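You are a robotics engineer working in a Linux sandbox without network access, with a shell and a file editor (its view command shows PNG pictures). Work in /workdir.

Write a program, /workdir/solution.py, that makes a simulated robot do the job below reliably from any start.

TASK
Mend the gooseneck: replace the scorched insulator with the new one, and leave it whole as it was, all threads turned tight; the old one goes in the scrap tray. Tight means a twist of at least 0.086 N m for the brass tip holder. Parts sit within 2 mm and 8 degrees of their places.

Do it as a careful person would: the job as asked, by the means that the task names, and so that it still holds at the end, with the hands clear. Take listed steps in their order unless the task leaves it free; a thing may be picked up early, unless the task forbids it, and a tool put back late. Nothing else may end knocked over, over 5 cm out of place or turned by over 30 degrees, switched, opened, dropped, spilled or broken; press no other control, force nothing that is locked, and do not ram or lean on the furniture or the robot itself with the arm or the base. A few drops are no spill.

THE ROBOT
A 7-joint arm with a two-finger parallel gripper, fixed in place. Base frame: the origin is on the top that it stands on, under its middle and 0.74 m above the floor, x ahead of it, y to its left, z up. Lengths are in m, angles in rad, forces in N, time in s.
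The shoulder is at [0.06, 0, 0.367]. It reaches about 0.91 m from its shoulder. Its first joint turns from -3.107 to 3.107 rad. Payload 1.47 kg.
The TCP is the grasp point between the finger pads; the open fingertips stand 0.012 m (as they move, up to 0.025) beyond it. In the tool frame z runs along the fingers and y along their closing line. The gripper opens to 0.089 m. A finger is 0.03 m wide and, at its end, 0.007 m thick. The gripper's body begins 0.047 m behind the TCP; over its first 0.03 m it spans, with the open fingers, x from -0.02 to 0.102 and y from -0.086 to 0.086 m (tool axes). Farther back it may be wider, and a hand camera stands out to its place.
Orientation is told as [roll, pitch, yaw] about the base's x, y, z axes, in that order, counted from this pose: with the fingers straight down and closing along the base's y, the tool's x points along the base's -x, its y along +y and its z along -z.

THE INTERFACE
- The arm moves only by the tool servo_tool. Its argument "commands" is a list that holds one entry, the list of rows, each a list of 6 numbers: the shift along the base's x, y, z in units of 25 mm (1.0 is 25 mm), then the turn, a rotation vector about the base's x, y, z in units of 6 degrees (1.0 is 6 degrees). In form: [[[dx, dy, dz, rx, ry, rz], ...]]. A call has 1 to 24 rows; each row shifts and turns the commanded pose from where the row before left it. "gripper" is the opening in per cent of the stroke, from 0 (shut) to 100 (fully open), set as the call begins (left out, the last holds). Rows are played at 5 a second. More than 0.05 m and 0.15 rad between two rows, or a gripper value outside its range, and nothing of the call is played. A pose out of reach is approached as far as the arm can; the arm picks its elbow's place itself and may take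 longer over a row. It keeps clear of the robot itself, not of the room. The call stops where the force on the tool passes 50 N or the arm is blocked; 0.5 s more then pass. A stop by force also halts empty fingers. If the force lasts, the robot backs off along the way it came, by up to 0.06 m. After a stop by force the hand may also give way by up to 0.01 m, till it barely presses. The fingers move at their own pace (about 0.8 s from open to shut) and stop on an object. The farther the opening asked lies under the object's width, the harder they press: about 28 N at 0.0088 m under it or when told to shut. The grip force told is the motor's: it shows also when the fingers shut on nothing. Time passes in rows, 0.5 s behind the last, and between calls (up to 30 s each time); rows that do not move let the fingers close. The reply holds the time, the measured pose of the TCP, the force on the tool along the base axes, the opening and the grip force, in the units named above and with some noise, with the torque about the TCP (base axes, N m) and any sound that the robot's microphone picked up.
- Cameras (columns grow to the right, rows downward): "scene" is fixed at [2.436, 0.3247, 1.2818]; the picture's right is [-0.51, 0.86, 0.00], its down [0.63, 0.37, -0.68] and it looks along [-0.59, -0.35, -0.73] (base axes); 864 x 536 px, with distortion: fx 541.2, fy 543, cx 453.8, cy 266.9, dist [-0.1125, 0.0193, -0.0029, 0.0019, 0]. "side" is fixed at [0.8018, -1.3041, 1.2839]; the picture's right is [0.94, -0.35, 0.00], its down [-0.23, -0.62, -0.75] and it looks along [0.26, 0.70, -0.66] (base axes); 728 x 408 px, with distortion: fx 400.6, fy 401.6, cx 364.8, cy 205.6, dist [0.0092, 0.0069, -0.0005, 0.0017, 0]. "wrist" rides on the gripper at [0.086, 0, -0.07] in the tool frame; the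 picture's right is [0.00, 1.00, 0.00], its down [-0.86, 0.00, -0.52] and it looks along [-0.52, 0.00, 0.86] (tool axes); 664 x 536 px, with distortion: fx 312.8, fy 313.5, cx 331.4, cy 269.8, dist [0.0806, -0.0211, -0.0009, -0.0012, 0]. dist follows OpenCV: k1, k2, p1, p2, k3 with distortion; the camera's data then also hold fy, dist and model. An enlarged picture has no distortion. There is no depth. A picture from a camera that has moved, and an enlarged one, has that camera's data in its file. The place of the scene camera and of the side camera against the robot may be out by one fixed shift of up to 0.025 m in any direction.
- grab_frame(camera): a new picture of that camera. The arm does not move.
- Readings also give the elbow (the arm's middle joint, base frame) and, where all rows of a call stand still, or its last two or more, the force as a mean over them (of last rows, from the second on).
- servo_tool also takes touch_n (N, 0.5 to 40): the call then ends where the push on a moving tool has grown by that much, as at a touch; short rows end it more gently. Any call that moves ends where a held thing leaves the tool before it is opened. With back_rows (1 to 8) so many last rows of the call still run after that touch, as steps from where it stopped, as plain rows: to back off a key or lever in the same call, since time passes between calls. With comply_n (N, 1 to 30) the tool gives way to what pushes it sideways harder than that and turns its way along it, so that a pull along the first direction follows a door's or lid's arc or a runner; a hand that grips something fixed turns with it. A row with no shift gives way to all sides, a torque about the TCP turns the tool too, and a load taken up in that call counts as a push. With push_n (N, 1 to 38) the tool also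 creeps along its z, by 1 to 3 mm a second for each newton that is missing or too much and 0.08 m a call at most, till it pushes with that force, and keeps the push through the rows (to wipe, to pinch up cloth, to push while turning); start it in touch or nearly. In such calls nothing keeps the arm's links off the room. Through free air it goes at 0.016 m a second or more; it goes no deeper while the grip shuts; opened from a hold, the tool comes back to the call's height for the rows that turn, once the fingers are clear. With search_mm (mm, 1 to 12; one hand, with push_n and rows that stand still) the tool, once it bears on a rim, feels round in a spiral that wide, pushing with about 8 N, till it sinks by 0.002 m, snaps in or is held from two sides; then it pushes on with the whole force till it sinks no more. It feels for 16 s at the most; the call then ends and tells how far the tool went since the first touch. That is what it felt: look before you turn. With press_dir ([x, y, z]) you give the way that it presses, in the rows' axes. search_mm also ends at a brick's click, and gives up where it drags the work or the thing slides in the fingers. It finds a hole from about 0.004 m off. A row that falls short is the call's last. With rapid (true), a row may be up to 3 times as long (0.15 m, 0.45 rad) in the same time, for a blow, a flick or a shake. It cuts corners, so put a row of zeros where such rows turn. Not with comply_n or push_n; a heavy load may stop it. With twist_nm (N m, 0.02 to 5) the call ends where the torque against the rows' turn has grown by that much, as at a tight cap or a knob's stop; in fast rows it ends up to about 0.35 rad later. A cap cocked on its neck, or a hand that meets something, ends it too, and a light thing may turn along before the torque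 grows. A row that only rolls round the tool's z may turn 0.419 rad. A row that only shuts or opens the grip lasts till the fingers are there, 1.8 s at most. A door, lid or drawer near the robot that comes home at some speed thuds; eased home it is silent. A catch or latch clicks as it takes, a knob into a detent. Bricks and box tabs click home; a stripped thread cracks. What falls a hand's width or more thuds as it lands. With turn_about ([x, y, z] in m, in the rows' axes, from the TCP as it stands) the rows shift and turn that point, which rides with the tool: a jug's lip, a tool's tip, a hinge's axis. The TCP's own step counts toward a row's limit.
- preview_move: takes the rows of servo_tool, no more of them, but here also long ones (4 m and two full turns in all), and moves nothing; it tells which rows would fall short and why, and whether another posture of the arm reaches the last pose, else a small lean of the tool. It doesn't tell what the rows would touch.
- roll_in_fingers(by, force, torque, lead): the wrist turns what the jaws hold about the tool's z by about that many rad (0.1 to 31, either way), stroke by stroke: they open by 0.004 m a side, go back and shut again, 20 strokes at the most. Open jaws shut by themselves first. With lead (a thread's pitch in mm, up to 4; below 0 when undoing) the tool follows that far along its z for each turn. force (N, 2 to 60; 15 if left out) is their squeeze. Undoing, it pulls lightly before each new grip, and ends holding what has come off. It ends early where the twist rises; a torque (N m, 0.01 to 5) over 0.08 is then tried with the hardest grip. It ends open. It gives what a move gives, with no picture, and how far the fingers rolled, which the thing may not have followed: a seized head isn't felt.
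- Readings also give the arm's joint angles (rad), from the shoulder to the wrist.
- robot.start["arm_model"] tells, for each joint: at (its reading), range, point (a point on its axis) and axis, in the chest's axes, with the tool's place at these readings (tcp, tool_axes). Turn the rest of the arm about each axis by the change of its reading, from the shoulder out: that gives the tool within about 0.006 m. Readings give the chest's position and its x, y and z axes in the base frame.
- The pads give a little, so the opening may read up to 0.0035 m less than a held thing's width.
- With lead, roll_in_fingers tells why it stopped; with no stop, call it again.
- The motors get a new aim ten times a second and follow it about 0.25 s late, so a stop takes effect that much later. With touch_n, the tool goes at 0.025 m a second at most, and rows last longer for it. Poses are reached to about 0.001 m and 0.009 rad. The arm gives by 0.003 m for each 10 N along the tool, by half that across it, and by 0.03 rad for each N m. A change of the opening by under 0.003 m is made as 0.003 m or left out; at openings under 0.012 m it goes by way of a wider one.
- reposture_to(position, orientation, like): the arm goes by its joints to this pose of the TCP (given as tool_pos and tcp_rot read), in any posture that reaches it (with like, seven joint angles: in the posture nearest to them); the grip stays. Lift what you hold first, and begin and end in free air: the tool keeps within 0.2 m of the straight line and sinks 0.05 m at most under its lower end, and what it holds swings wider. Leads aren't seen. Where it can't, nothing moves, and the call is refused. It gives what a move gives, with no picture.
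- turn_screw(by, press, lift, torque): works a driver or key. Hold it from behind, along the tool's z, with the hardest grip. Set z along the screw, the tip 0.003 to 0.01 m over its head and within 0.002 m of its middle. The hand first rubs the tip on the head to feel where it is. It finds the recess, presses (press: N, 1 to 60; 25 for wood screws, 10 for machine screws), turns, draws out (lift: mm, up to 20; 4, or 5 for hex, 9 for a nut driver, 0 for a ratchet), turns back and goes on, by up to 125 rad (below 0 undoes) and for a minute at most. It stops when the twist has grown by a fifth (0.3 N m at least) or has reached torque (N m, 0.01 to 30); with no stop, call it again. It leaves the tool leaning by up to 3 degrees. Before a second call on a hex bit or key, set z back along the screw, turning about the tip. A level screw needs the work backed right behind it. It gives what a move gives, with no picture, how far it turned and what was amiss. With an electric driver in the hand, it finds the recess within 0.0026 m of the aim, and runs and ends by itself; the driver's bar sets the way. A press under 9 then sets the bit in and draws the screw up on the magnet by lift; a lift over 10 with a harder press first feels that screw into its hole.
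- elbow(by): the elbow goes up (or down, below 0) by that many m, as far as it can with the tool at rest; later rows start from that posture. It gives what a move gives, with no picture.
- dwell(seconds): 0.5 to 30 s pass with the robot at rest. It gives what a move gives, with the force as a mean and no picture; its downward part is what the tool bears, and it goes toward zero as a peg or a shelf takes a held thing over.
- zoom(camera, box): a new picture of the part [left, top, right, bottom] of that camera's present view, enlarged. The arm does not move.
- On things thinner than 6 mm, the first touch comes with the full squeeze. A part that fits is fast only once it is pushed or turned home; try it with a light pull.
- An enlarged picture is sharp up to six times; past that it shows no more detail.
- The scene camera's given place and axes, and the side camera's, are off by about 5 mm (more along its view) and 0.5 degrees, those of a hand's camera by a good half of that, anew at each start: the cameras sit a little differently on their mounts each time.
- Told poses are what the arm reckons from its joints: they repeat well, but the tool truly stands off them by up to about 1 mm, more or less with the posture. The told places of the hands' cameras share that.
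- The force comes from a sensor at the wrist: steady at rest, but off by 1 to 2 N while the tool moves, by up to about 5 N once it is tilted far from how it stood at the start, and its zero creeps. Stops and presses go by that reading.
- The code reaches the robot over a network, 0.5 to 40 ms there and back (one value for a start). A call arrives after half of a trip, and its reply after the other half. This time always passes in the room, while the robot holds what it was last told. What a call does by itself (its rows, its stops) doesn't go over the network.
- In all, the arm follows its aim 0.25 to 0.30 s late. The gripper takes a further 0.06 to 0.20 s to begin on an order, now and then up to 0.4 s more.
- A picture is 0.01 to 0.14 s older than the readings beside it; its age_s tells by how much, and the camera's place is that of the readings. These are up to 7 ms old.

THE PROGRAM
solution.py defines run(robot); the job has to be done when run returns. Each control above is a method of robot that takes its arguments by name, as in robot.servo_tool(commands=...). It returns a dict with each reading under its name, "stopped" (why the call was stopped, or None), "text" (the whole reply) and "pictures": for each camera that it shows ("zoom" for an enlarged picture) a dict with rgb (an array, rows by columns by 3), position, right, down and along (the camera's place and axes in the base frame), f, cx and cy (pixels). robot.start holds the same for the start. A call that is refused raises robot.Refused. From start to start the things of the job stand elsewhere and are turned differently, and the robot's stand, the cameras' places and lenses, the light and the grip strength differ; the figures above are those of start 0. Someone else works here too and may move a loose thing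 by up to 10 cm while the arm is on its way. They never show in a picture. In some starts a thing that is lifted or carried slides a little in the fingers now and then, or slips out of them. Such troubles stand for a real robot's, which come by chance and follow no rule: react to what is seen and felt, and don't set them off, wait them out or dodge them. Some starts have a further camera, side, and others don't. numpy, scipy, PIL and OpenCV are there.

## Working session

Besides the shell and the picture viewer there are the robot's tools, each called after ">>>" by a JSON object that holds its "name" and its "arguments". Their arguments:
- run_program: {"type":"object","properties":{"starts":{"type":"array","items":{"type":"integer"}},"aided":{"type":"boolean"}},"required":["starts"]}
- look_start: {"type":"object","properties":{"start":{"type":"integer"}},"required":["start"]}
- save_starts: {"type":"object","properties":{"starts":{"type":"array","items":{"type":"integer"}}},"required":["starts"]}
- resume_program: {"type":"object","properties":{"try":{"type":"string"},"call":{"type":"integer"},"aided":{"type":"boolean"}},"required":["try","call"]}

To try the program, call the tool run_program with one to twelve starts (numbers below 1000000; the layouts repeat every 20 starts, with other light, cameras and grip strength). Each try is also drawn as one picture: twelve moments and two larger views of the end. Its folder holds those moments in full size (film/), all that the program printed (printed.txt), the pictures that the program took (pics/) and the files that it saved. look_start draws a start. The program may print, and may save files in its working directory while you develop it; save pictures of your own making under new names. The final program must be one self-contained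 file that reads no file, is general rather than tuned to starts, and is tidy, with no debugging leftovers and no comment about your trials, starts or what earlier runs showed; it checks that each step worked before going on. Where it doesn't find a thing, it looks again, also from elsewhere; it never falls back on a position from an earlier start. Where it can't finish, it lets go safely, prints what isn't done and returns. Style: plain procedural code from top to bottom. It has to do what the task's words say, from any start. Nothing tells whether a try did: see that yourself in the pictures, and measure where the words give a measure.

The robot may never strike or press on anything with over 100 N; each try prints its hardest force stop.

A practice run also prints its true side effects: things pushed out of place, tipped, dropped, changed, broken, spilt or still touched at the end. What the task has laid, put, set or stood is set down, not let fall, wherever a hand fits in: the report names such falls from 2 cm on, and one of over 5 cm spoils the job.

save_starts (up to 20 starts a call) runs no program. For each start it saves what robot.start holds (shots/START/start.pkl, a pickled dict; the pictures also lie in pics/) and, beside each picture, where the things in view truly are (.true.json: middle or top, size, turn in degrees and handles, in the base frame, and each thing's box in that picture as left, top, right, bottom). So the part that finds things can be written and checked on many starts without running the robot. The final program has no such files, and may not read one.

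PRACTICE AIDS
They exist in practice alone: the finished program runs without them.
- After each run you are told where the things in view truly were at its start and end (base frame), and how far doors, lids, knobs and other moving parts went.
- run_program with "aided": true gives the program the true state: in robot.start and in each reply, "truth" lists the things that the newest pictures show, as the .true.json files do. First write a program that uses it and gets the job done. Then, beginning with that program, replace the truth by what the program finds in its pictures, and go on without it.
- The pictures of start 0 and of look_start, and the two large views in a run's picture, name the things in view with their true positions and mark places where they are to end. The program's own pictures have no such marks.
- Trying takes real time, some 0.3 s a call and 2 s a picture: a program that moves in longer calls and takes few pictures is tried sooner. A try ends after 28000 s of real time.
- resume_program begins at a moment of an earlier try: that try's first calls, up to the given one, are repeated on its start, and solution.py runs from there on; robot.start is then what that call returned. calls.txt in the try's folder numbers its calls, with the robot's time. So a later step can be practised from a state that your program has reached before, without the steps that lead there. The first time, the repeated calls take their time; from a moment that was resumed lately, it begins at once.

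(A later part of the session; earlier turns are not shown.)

>>> {"name": "run_program", "arguments": {"starts": [20004,21005,22006,23007,24008,25009,26010,27011,28012,29013,30014,31015]}}

```text
start 20004: the program ran to its end; ended at 535 s after 303 calls; force stops 0; side effects: none; picture: runs/039_start20004/film.png
truly, at the start (base frame, m): new insulator middle [0.201, 0.302, 0.007], turned -99.0 degrees; brass tip holder middle [0.23, 0.47, 0.142], turned -130.0 degrees; copper gas shroud middle [0.23, 0.47, 0.138], turned -130.0 degrees; scorched insulator middle [0.23, 0.47, 0.107], turned -130.0 degrees; scrap tray top [0.27, 0.63, 0.004], turned 90.0 degrees; torch gooseneck middle [0.166, 0.393, 0.061], turned -130.0 degrees; leaflet middle [-0.14, 0.441, 0.133], turned 95.0 degrees
truly, at the end (base frame, m): new insulator middle [0.23, 0.469, 0.107], turned -119.0 degrees; brass tip holder middle [0.23, 0.469, 0.142], turned -44.0 degrees; copper gas shroud middle [0.23, 0.469, 0.138], turned -126.0 degrees; scorched insulator middle [0.268, 0.629, 0.011], turned 171.0 degrees; scrap tray top [0.27, 0.63, 0.004], turned 90.0 degrees; scrap tray middle [0.27, 0.63, 0.015], turned 90.0 degrees; torch gooseneck middle [0.166, 0.393, 0.061], turned -130.0 degrees
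truly, parts that move: brown mailer right inner wall turns from 90 (shut) to 0 (open) degrees: 0 at the start, 0 to 0 on the way, 0 at the end; brown mailer right wall top turns from 90 (shut) to 0 (open) degrees: 0 at the start, 0 to 0 on the way, 0 at the end; brown mailer right outer wall turns from 90 (shut) to 0 (open) degrees: 0 at the start, 0 to 0 on the way, 0 at the end; brown mailer right back ear turns from 90 (shut) to 0 (open) degrees: 0 at the start, 0 to 0 on the way, 0 at the end
The gooseneck is mended.

start 21005: the program ran to its end; ended at 557 s after 320 calls; force stops 0; side effects: none; picture: runs/039_start21005/film.png
truly, at the start (base frame, m): new insulator middle [0.287, 0.509, 0.007], turned -73.0 degrees; copper gas shroud middle [0.18, 0.52, 0.138], turned -130.0 degrees; scorched insulator middle [0.18, 0.52, 0.107], turned -130.0 degrees; scrap tray top [0.22, 0.68, 0.004], turned 90.0 degrees; leaflet middle [-0.191, 0.522, 0.133], turned 90.0 degrees; torch gooseneck middle [0.116, 0.443, 0.061], turned -130.0 degrees
truly, at the end (base frame, m): new insulator middle [0.179, 0.52, 0.107], turned -109.0 degrees; brass tip holder middle [0.18, 0.52, 0.142], turned 84.0 degrees; copper gas shroud middle [0.18, 0.52, 0.138], turned -120.0 degrees; scorched insulator middle [0.219, 0.67, 0.011], turned 148.0 degrees; scrap tray top [0.22, 0.68, 0.004], turned 90.0 degrees; scrap tray middle [0.22, 0.68, 0.015], turned 90.0 degrees; torch gooseneck middle [0.116, 0.443, 0.061], turned -130.0 degrees
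truly, parts that move: brown mailer right inner wall turns from 90 (shut) to 0 (open) degrees: 0 at the start, 0 to 0 on the way, 0 at the end
Trying again: the gas diffuser is no longer where it was.
The gooseneck is mended.

start 22006: the program ran to its end; ended at 540 s after 304 calls; force stops 0; side effects: none; picture: runs/039_start22006/film.png
truly, at the start (base frame, m): new insulator middle [0.352, 0.116, 0.007], turned -139.0 degrees; brass tip holder middle [0.53, 0.205, 0.142], turned -175.0 degrees; copper gas shroud middle [0.53, 0.205, 0.138], turned -175.0 degrees; scorched insulator middle [0.53, 0.205, 0.107], turned -175.0 degrees; scrap tray top [0.672, 0.29, 0.004], turned 45.0 degrees; torch gooseneck middle [0.431, 0.196, 0.061], turned -175.0 degrees
truly, at the end (base frame, m): new insulator middle [0.53, 0.204, 0.107], turned -147.0 degrees; brass tip holder middle [0.53, 0.204, 0.142], turned -91.0 degrees; copper gas shroud middle [0.53, 0.204, 0.138], turned -172.0 degrees; scorched insulator middle [0.672, 0.29, 0.011], turned 145.0 degrees; scrap tray top [0.672, 0.29, 0.004], turned 45.0 degrees; scrap tray middle [0.672, 0.29, 0.015], turned 45.0 degrees; torch gooseneck middle [0.43, 0.196, 0.061], turned -175.0 degrees
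truly, parts that move: brown mailer right inner wall turns from 90 (shut) to 0 (open) degrees: 0 at the start, 0 to 0 on the way, 0 at the end; brown mailer right back ear turns from 90 (shut) to 0 (open) degrees: 0 at the start, 0 to 0 on the way, 0 at the end; brown mailer right outer wall turns from 90 (shut) to 0 (open) degrees: 0 at the start, 0 to 0 on the way, 0 at the end
The gooseneck is mended.

start 23007: the program ran to its end; ended at 529 s after 304 calls; force stops 0; side effects: none; picture: runs/039_start23007/film.png
truly, at the start (base frame, m): new insulator middle [0.42, 0.052, 0.007], turned -160.0 degrees; copper gas shroud middle [0.53, 0.205, 0.138], turned -175.0 degrees; scorched insulator middle [0.53, 0.205, 0.107], turned -175.0 degrees; scrap tray top [0.672, 0.29, 0.004], turned 45.0 degrees; leaflet middle [0.27, 0.424, 0.133], turned 40.0 degrees
truly, at the end (base frame, m): new insulator middle [0.53, 0.205, 0.107], turned -175.0 degrees; brass tip holder middle [0.53, 0.205, 0.142], turned 30.0 degrees; copper gas shroud middle [0.53, 0.205, 0.138], turned -172.0 degrees; scorched insulator middle [0.672, 0.289, 0.011], turned 129.0 degrees; scrap tray top [0.672, 0.29, 0.004], turned 45.0 degrees; scrap tray middle [0.672, 0.29, 0.015], turned 45.0 degrees; torch gooseneck middle [0.43, 0.196, 0.061], turned -175.0 degrees
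truly, parts that move: brown mailer right inner wall turns from 90 (shut) to 0 (open) degrees: 0 at the start, 0 to 0 on the way, 0 at the end; brown mailer right outer wall turns from 90 (shut) to 0 (open) degrees: 0 at the start, 0 to 0 on the way, 0 at the end; brown mailer right front ear turns from 90 (shut) to 0 (open) degrees: -0 at the start, -0 to -0 on the way, -0 at the end; brown mailer right back ear turns from 90 (shut) to 0 (open) degrees: 0 at the start, 0 to 0 on the way, 0 at the end
The gooseneck is mended.

start 24008: the program ran to its end; ended at 539 s after 301 calls; force stops 0; side effects: none; picture: runs/039_start24008/film.png
truly, at the start (base frame, m): new insulator middle [0.22, 0.494, 0.007], turned -65.0 degrees; copper gas shroud middle [0.18, 0.57, 0.138], turned -130.0 degrees; scrap tray top [0.22, 0.73, 0.004], turned 90.0 degrees
truly, at the end (base frame, m): new insulator middle [0.18, 0.57, 0.107], turned -70.0 degrees; brass tip holder middle [0.18, 0.57, 0.142], turned -154.0 degrees; copper gas shroud middle [0.18, 0.57, 0.138], turned -129.0 degrees; scorched insulator middle [0.221, 0.731, 0.011], turned -117.0 degrees; scrap tray top [0.22, 0.73, 0.004], turned 90.0 degrees; scrap tray middle [0.22, 0.73, 0.015], turned 90.0 degrees; torch gooseneck middle [0.116, 0.493, 0.061], turned -130.0 degrees; leaflet middle [-0.155, 0.528, 0.133], turned 84.0 degrees
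truly, parts that move: brown mailer right inner wall turns from 90 (shut) to 0 (open) degrees: 0 at the start, 0 to 0 on the way, 0 at the end; brown mailer right wall top turns from 90 (shut) to 0 (open) degrees: 0 at the start, 0 to 0 on the way, 0 at the end; brown mailer right outer wall turns from 90 (shut) to 0 (open) degrees: 0 at the start, 0 to 0 on the way, 0 at the end; brown mailer right front ear turns from 90 (shut) to 0 (open) degrees: -0 at the start, -0 to -0 on the way, -0 at the end
The gooseneck is mended.

start 25009: the program ran to its end; ended at 538 s after 304 calls; force stops 0; side effects: none; picture: runs/039_start25009/film.png
truly, at the start (base frame, m): new insulator middle [0.385, 0.463, 0.007], turned -74.0 degrees; copper gas shroud middle [0.28, 0.47, 0.138], turned -130.0 degrees; scorched insulator middle [0.28, 0.47, 0.107], turned -130.0 degrees; scrap tray top [0.32, 0.63, 0.004], turned 90.0 degrees; leaflet middle [-0.086, 0.474, 0.133], turned 84.0 degrees
truly, at the end (base frame, m): new insulator middle [0.28, 0.47, 0.107], turned -95.0 degrees; brass tip holder middle [0.28, 0.47, 0.142], turned -48.0 degrees; copper gas shroud middle [0.28, 0.47, 0.138], turned -130.0 degrees; scorched insulator middle [0.32, 0.629, 0.011], turned -172.0 degrees; scrap tray top [0.32, 0.63, 0.004], turned 90.0 degrees; scrap tray middle [0.32, 0.63, 0.015], turned 90.0 degrees; torch gooseneck middle [0.216, 0.393, 0.061], turned -130.0 degrees
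The gooseneck is mended.

start 26010: the program ran to its end; ended at 517 s after 299 calls; force stops 0; side effects: none; picture: runs/039_start26010/film.png
truly, at the start (base frame, m): new insulator middle [0.36, 0.402, 0.007], turned -98.0 degrees; copper gas shroud middle [0.28, 0.47, 0.138], turned -130.0 degrees; scorched insulator middle [0.28, 0.47, 0.107], turned -130.0 degrees; scrap tray top [0.32, 0.63, 0.004], turned 90.0 degrees
truly, at the end (base frame, m): new insulator middle [0.28, 0.47, 0.107], turned -117.0 degrees; brass tip holder middle [0.28, 0.47, 0.142], turned 73.0 degrees; copper gas shroud middle [0.28, 0.47, 0.138], turned -128.0 degrees; scorched insulator middle [0.323, 0.632, 0.011], turned -166.0 degrees; scrap tray top [0.32, 0.63, 0.004], turned 90.0 degrees; scrap tray middle [0.32, 0.63, 0.015], turned 90.0 degrees; torch gooseneck middle [0.216, 0.393, 0.061], turned -130.0 degrees; leaflet middle [-0.048, 0.485, 0.133], turned 94.0 degrees
truly, parts that move: brown mailer right inner wall turns from 90 (shut) to 0 (open) degrees: 0 at the start, 0 to 0 on the way, 0 at the end; brown mailer right wall top turns from 90 (shut) to 0 (open) degrees: 0 at the start, 0 to 0 on the way, 0 at the end
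The gooseneck is mended.

start 27011: the program ran to its end; ended at 534 s after 307 calls; force stops 0; side effects: none; picture: runs/039_start27011/film.png
truly, at the start (base frame, m): new insulator middle [0.473, 0.096, 0.007], turned -99.0 degrees; copper gas shroud middle [0.53, 0.276, 0.138], turned -175.0 degrees; scorched insulator middle [0.53, 0.276, 0.107], turned -175.0 degrees; scrap tray top [0.672, 0.361, 0.004], turned 45.0 degrees; fittings pack middle [0.212, -0.057, 0.013], turned 131.0 degrees
truly, at the end (base frame, m): new insulator middle [0.53, 0.272, 0.107], turned -116.0 degrees; brass tip holder middle [0.53, 0.272, 0.142], turned 37.0 degrees; copper gas shroud middle [0.53, 0.272, 0.138], turned 180.0 degrees; scorched insulator middle [0.671, 0.363, 0.011], turned 121.0 degrees; scrap tray top [0.672, 0.361, 0.004], turned 45.0 degrees; scrap tray middle [0.672, 0.361, 0.015], turned 45.0 degrees; torch gooseneck middle [0.43, 0.265, 0.061], turned -176.0 degrees
truly, parts that move: brown mailer right inner wall turns from 90 (shut) to 0 (open) degrees: 0 at the start, 0 to 0 on the way, 0 at the end; brown mailer right wall top turns from 90 (shut) to 0 (open) degrees: 0 at the start, 0 to 0 on the way, 0 at the end; brown mailer right front ear turns from 90 (shut) to 0 (open) degrees: -0 at the start, -0 to -0 on the way, -0 at the end; brown mailer right outer wall turns from 90 (shut) to 0 (open) degrees: 0 at the start, 0 to 0 on the way, 0 at the end
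The gooseneck is mended.

start 28012: the program ran to its end; ended at 526 s after 300 calls; force stops 0; side effects: none; picture: runs/039_start28012/film.png
truly, at the start (base frame, m): new insulator middle [0.3, 0.445, 0.007], turned -83.0 degrees; brass tip holder middle [0.18, 0.57, 0.142], turned -130.0 degrees; copper gas shroud middle [0.18, 0.57, 0.138], turned -130.0 degrees; scorched insulator middle [0.18, 0.57, 0.107], turned -130.0 degrees; scrap tray top [0.22, 0.73, 0.004], turned 90.0 degrees; torch gooseneck middle [0.116, 0.493, 0.061], turned -130.0 degrees; leaflet middle [-0.171, 0.544, 0.133], turned 91.0 degrees; scrap tray middle [0.22, 0.73, 0.015], turned 90.0 degrees
truly, at the end (base frame, m): new insulator middle [0.18, 0.569, 0.107], turned -98.0 degrees; brass tip holder middle [0.18, 0.569, 0.142], turned 25.0 degrees; copper gas shroud middle [0.18, 0.569, 0.138], turned -127.0 degrees; scorched insulator middle [0.219, 0.733, 0.011], turned -114.0 degrees; scrap tray top [0.22, 0.73, 0.004], turned 90.0 degrees; scrap tray middle [0.22, 0.73, 0.015], turned 90.0 degrees; torch gooseneck middle [0.116, 0.493, 0.061], turned -130.0 degrees; leaflet middle [-0.171, 0.544, 0.133], turned 91.0 degrees
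truly, parts that move: brown mailer right inner wall turns from 90 (shut) to 0 (open) degrees: 0 at the start, 0 to 0 on the way, 0 at the end; brown mailer right wall top turns from 90 (shut) to 0 (open) degrees: 0 at the start, 0 to 0 on the way, 0 at the end
The gooseneck is mended.

start 29013: the program ran to its end; ended at 535 s after 302 calls; force stops 0; side effects: none; picture: runs/039_start29013/film.png
truly, at the start (base frame, m): new insulator middle [0.248, 0.349, 0.007], turned -121.0 degrees; brass tip holder middle [0.23, 0.52, 0.142], turned -130.0 degrees; copper gas shroud middle [0.23, 0.52, 0.138], turned -130.0 degrees; scorched insulator middle [0.23, 0.52, 0.107], turned -130.0 degrees; scrap tray top [0.27, 0.68, 0.004], turned 90.0 degrees; torch gooseneck middle [0.166, 0.443, 0.061], turned -130.0 degrees; leaflet middle [-0.149, 0.518, 0.133], turned 96.0 degrees
truly, at the end (base frame, m): new insulator middle [0.231, 0.52, 0.107], turned -141.0 degrees; brass tip holder middle [0.23, 0.52, 0.142], turned 17.0 degrees; copper gas shroud middle [0.23, 0.52, 0.138], turned -133.0 degrees; scorched insulator middle [0.269, 0.681, 0.011], turned 169.0 degrees; scrap tray top [0.27, 0.68, 0.004], turned 90.0 degrees; scrap tray middle [0.27, 0.68, 0.015], turned 90.0 degrees; torch gooseneck middle [0.166, 0.443, 0.061], turned -130.0 degrees
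truly, parts that move: brown mailer right inner wall turns from 90 (shut) to 0 (open) degrees: 0 at the start, 0 to 0 on the way, 0 at the end; brown mailer right wall top turns from 90 (shut) to 0 (open) degrees: 0 at the start, 0 to 0 on the way, 0 at the end; brown mailer right outer wall turns from 90 (shut) to 0 (open) degrees: 0 at the start, 0 to 0 on the way, 0 at the end; brown mailer right back ear turns from 90 (shut) to 0 (open) degrees: 0 at the start, 0 to 0 on the way, 0 at the end; brown mailer right front ear turns from 90 (shut) to 0 (open) degrees: -0 at the start, -0 to -0 on the way, -0 at the end
The gooseneck is mended.

start 30014: the program ran to its end; ended at 530 s after 302 calls; force stops 0; side effects: none; picture: runs/039_start30014/film.png
truly, at the start (base frame, m): new insulator middle [0.371, 0.298, 0.007], turned -67.0 degrees; brass tip holder middle [0.28, 0.47, 0.142], turned -130.0 degrees; copper gas shroud middle [0.28, 0.47, 0.138], turned -130.0 degrees; scorched insulator middle [0.28, 0.47, 0.107], turned -130.0 degrees; scrap tray top [0.32, 0.63, 0.004], turned 90.0 degrees; torch gooseneck middle [0.216, 0.393, 0.061], turned -130.0 degrees; leaflet middle [-0.074, 0.469, 0.133], turned 97.0 degrees
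truly, at the end (base frame, m): new insulator middle [0.28, 0.47, 0.107], turned -78.0 degrees; brass tip holder middle [0.28, 0.47, 0.142], turned 71.0 degrees; copper gas shroud middle [0.28, 0.47, 0.138], turned -130.0 degrees; scorched insulator middle [0.32, 0.633, 0.011], turned -171.0 degrees; scrap tray top [0.32, 0.63, 0.004], turned 90.0 degrees; scrap tray middle [0.32, 0.63, 0.015], turned 90.0 degrees; torch gooseneck middle [0.216, 0.393, 0.061], turned -130.0 degrees
truly, parts that move: brown mailer right inner wall turns from 90 (shut) to 0 (open) degrees: 0 at the start, 0 to 0 on the way, 0 at the end; brown mailer right wall top turns from 90 (shut) to 0 (open) degrees: 0 at the start, 0 to 0 on the way, 0 at the end; brown mailer right front ear turns from 90 (shut) to 0 (open) degrees: -0 at the start, -0 to -0 on the way, -0 at the end; brown mailer right outer wall turns from 90 (shut) to 0 (open) degrees: 0 at the start, 0 to 0 on the way, 0 at the end
The gooseneck is mended.

start 31015: the program ran to its end; ended at 534 s after 302 calls; force stops 0; side effects: none; picture: runs/039_start31015/film.png
truly, at the start (base frame, m): new insulator middle [0.478, 0.18, 0.007], turned -105.0 degrees; brass tip holder middle [0.53, 0.276, 0.142], turned -175.0 degrees; copper gas shroud middle [0.53, 0.276, 0.138], turned -175.0 degrees; scorched insulator middle [0.53, 0.276, 0.107], turned -175.0 degrees; scrap tray top [0.672, 0.361, 0.004], turned 45.0 degrees; torch gooseneck middle [0.431, 0.267, 0.061], turned -175.0 degrees; leaflet middle [0.251, 0.476, 0.133], turned 44.0 degrees
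truly, at the end (base frame, m): new insulator middle [0.53, 0.276, 0.107], turned -118.0 degrees; brass tip holder middle [0.53, 0.275, 0.142], turned 156.0 degrees; copper gas shroud middle [0.53, 0.275, 0.138], turned -173.0 degrees; scorched insulator middle [0.673, 0.364, 0.011], turned 123.0 degrees; scrap tray top [0.672, 0.361, 0.004], turned 45.0 degrees; scrap tray middle [0.672, 0.361, 0.015], turned 45.0 degrees; torch gooseneck middle [0.431, 0.267, 0.061], turned -175.0 degrees
truly, parts that move: brown mailer right inner wall turns from 90 (shut) to 0 (open) degrees: 0 at the start, 0 to 0 on the way, 0 at the end
The gooseneck is mended.
```

View /workdir/runs/039_start27011/film.png

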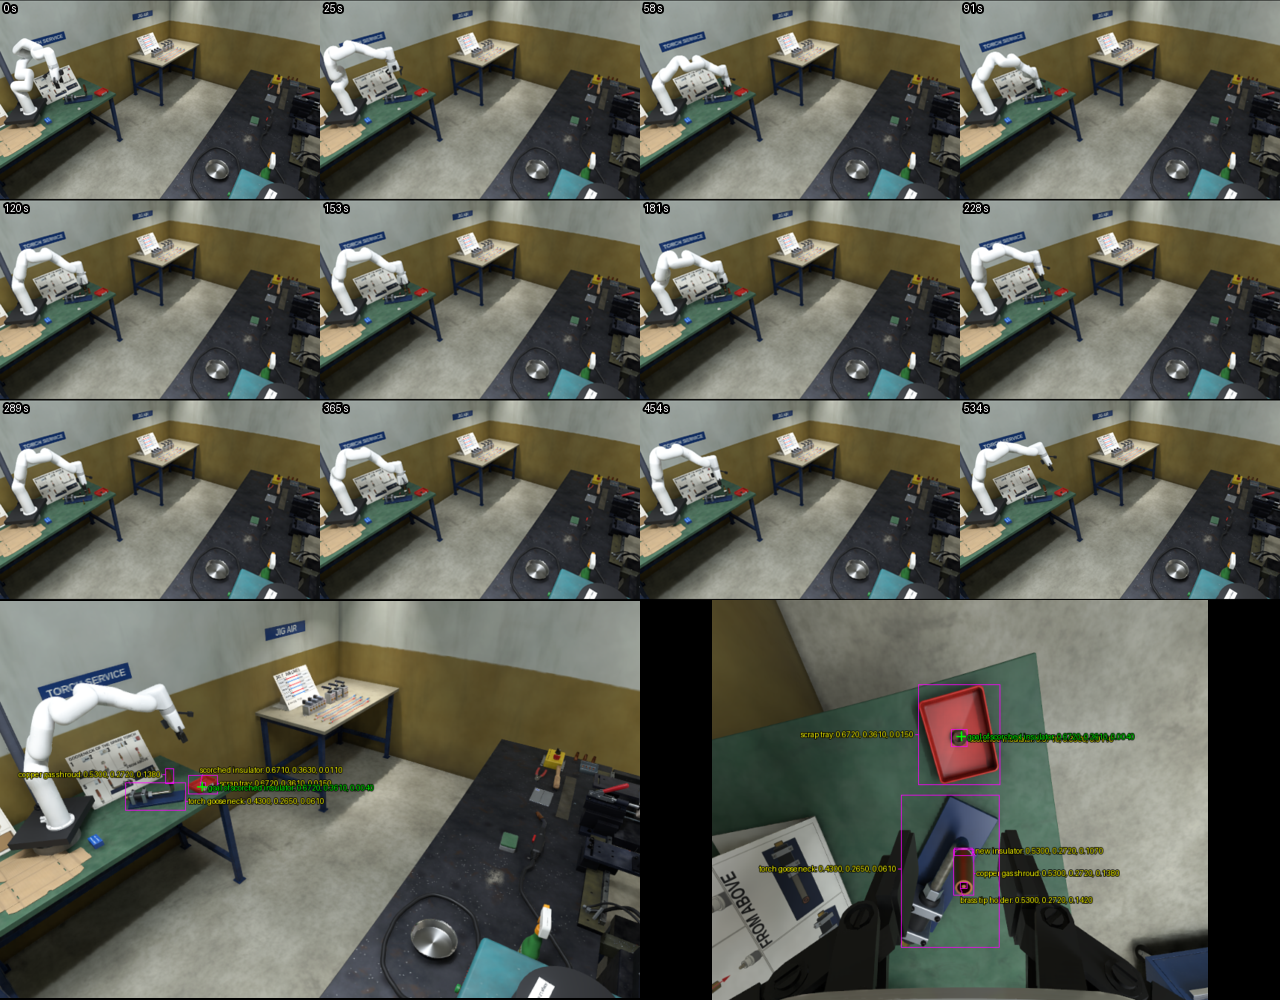

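```bash
cd /workdir && cat src/90_job.py
```

```text
# ---------------------------------------------------------------- the job

def take_off(part):
    """Take a part off the neck and stand it on the bench."""
    find(part)
    if on_neck(part):
        take(part)
        set_down(place_on_bench())
        find(part)
    if on_neck(part):
        raise Trouble(f'the {part.name} is still on the neck')


def is_scrapped(part):
    find_tray()
    find(part)
    return job.scrapped and within(job.tray, TRAY_SIZE, middle(part, part.place), -0.005)


def scrap(part):
    """Set a part down in the scrap tray, unless it is seen to lie there as it was set."""
    if is_scrapped(part):
        return
    job.scrapped = False
    take(part)
    find_tray()
    set_down(place_in_tray())
    job.scrapped = True
    if not is_scrapped(part):
        raise Trouble(f'the {part.name} is not in the tray')


def put_on(part):
    """Put a part on the neck, make it fast and see that it is home."""
    find(part)
    if not on_neck(part) or part.place[2, 3] > part.entry + 0.002:
        take(part)
        if not job.hold_seen or askew() > 0.2:
            raise Trouble(f'the {part.name} has to be stood up and taken afresh')
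        lower_onto_neck()
        find(part)
    if on_neck(part) and part in (HOLDER, SHROUD):
        (screw_tight if part is HOLDER else snap_home)()
        find(part)
    if not on_neck(part):
        raise Trouble(f'the {part.name} has not stayed on the neck')
    if part.place[2, 3] > part.seat + SEATED:
        take(part)
        raise Trouble(f'the {part.name} does not go home, and has been taken off again')


def free_hand():
    """Set down whatever is held, and get the open hand clear of the work."""
    if job.held is not None:
        rise()
        see_held()
        set_down(place_on_bench())
    elif job.reading['gripper_force'] > 1:
        let_go()
    rise()
    job.reading = job.robot.dwell(seconds=1.5)


def insist(step, *parts):
    """Do a step, and do it again from a fresh look for as long as there is hope."""
    for attempt in range(16):
        try:
            if attempt:
                free_hand()
            return step(*parts)
        except (Trouble, job.robot.Refused) as trouble:
            print(f'Trying again: {trouble}.')
            job.shunned.append(job.aim)
    raise GiveUp('the same step has failed too often')


def begin(robot):
    job.robot, job.reading = robot, robot.start
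    job.aim = tool_now()
    job.held, job.hold, job.hold_seen = None, np.eye(4), False
    job.mount, job.lens = np.eye(4), make_view(robot.start['pictures']['wrist'])
    job.eye = np.linalg.inv(job.aim) @ job.lens.told
    job.tray, job.scrapped, job.shunned = None, False, []
    job.stack = [STUD, OLD, HOLDER, DIFFUSER, SHROUD]
    for part in PARTS:
        part.place = None


def run(robot):
    begin(robot)
    steps = [('find the torch', survey),
             ('find the new insulator', search, NEW),
             ('take the gas shroud off', take_off, SHROUD),
             ('take the gas diffuser off', take_off, DIFFUSER),
             ('unscrew the tip holder', take_off, HOLDER),
             ('scrap the scorched insulator', scrap, OLD),
             ('put the new insulator on', put_on, NEW),
             ('screw the tip holder tight', put_on, HOLDER),
             ('put the gas diffuser on', put_on, DIFFUSER),
             ('push the gas shroud home', put_on, SHROUD),
             ('check the scrap tray', scrap, OLD)]
    try:
        while steps:
            insist(*steps[0][1:])
            steps.pop(0)
        print('The gooseneck is mended.')
    except GiveUp as reason:
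        print(f'Stopped, as {reason}. Not done: {", ".join(step[0] for step in steps)}.')
    try:
        insist(free_hand)
        move(at_height(job.aim, SURVEY_HEIGHT))
    except (GiveUp, Trouble) as reason:
        print(f'The hand is not clear of the work, as {reason}.')
```

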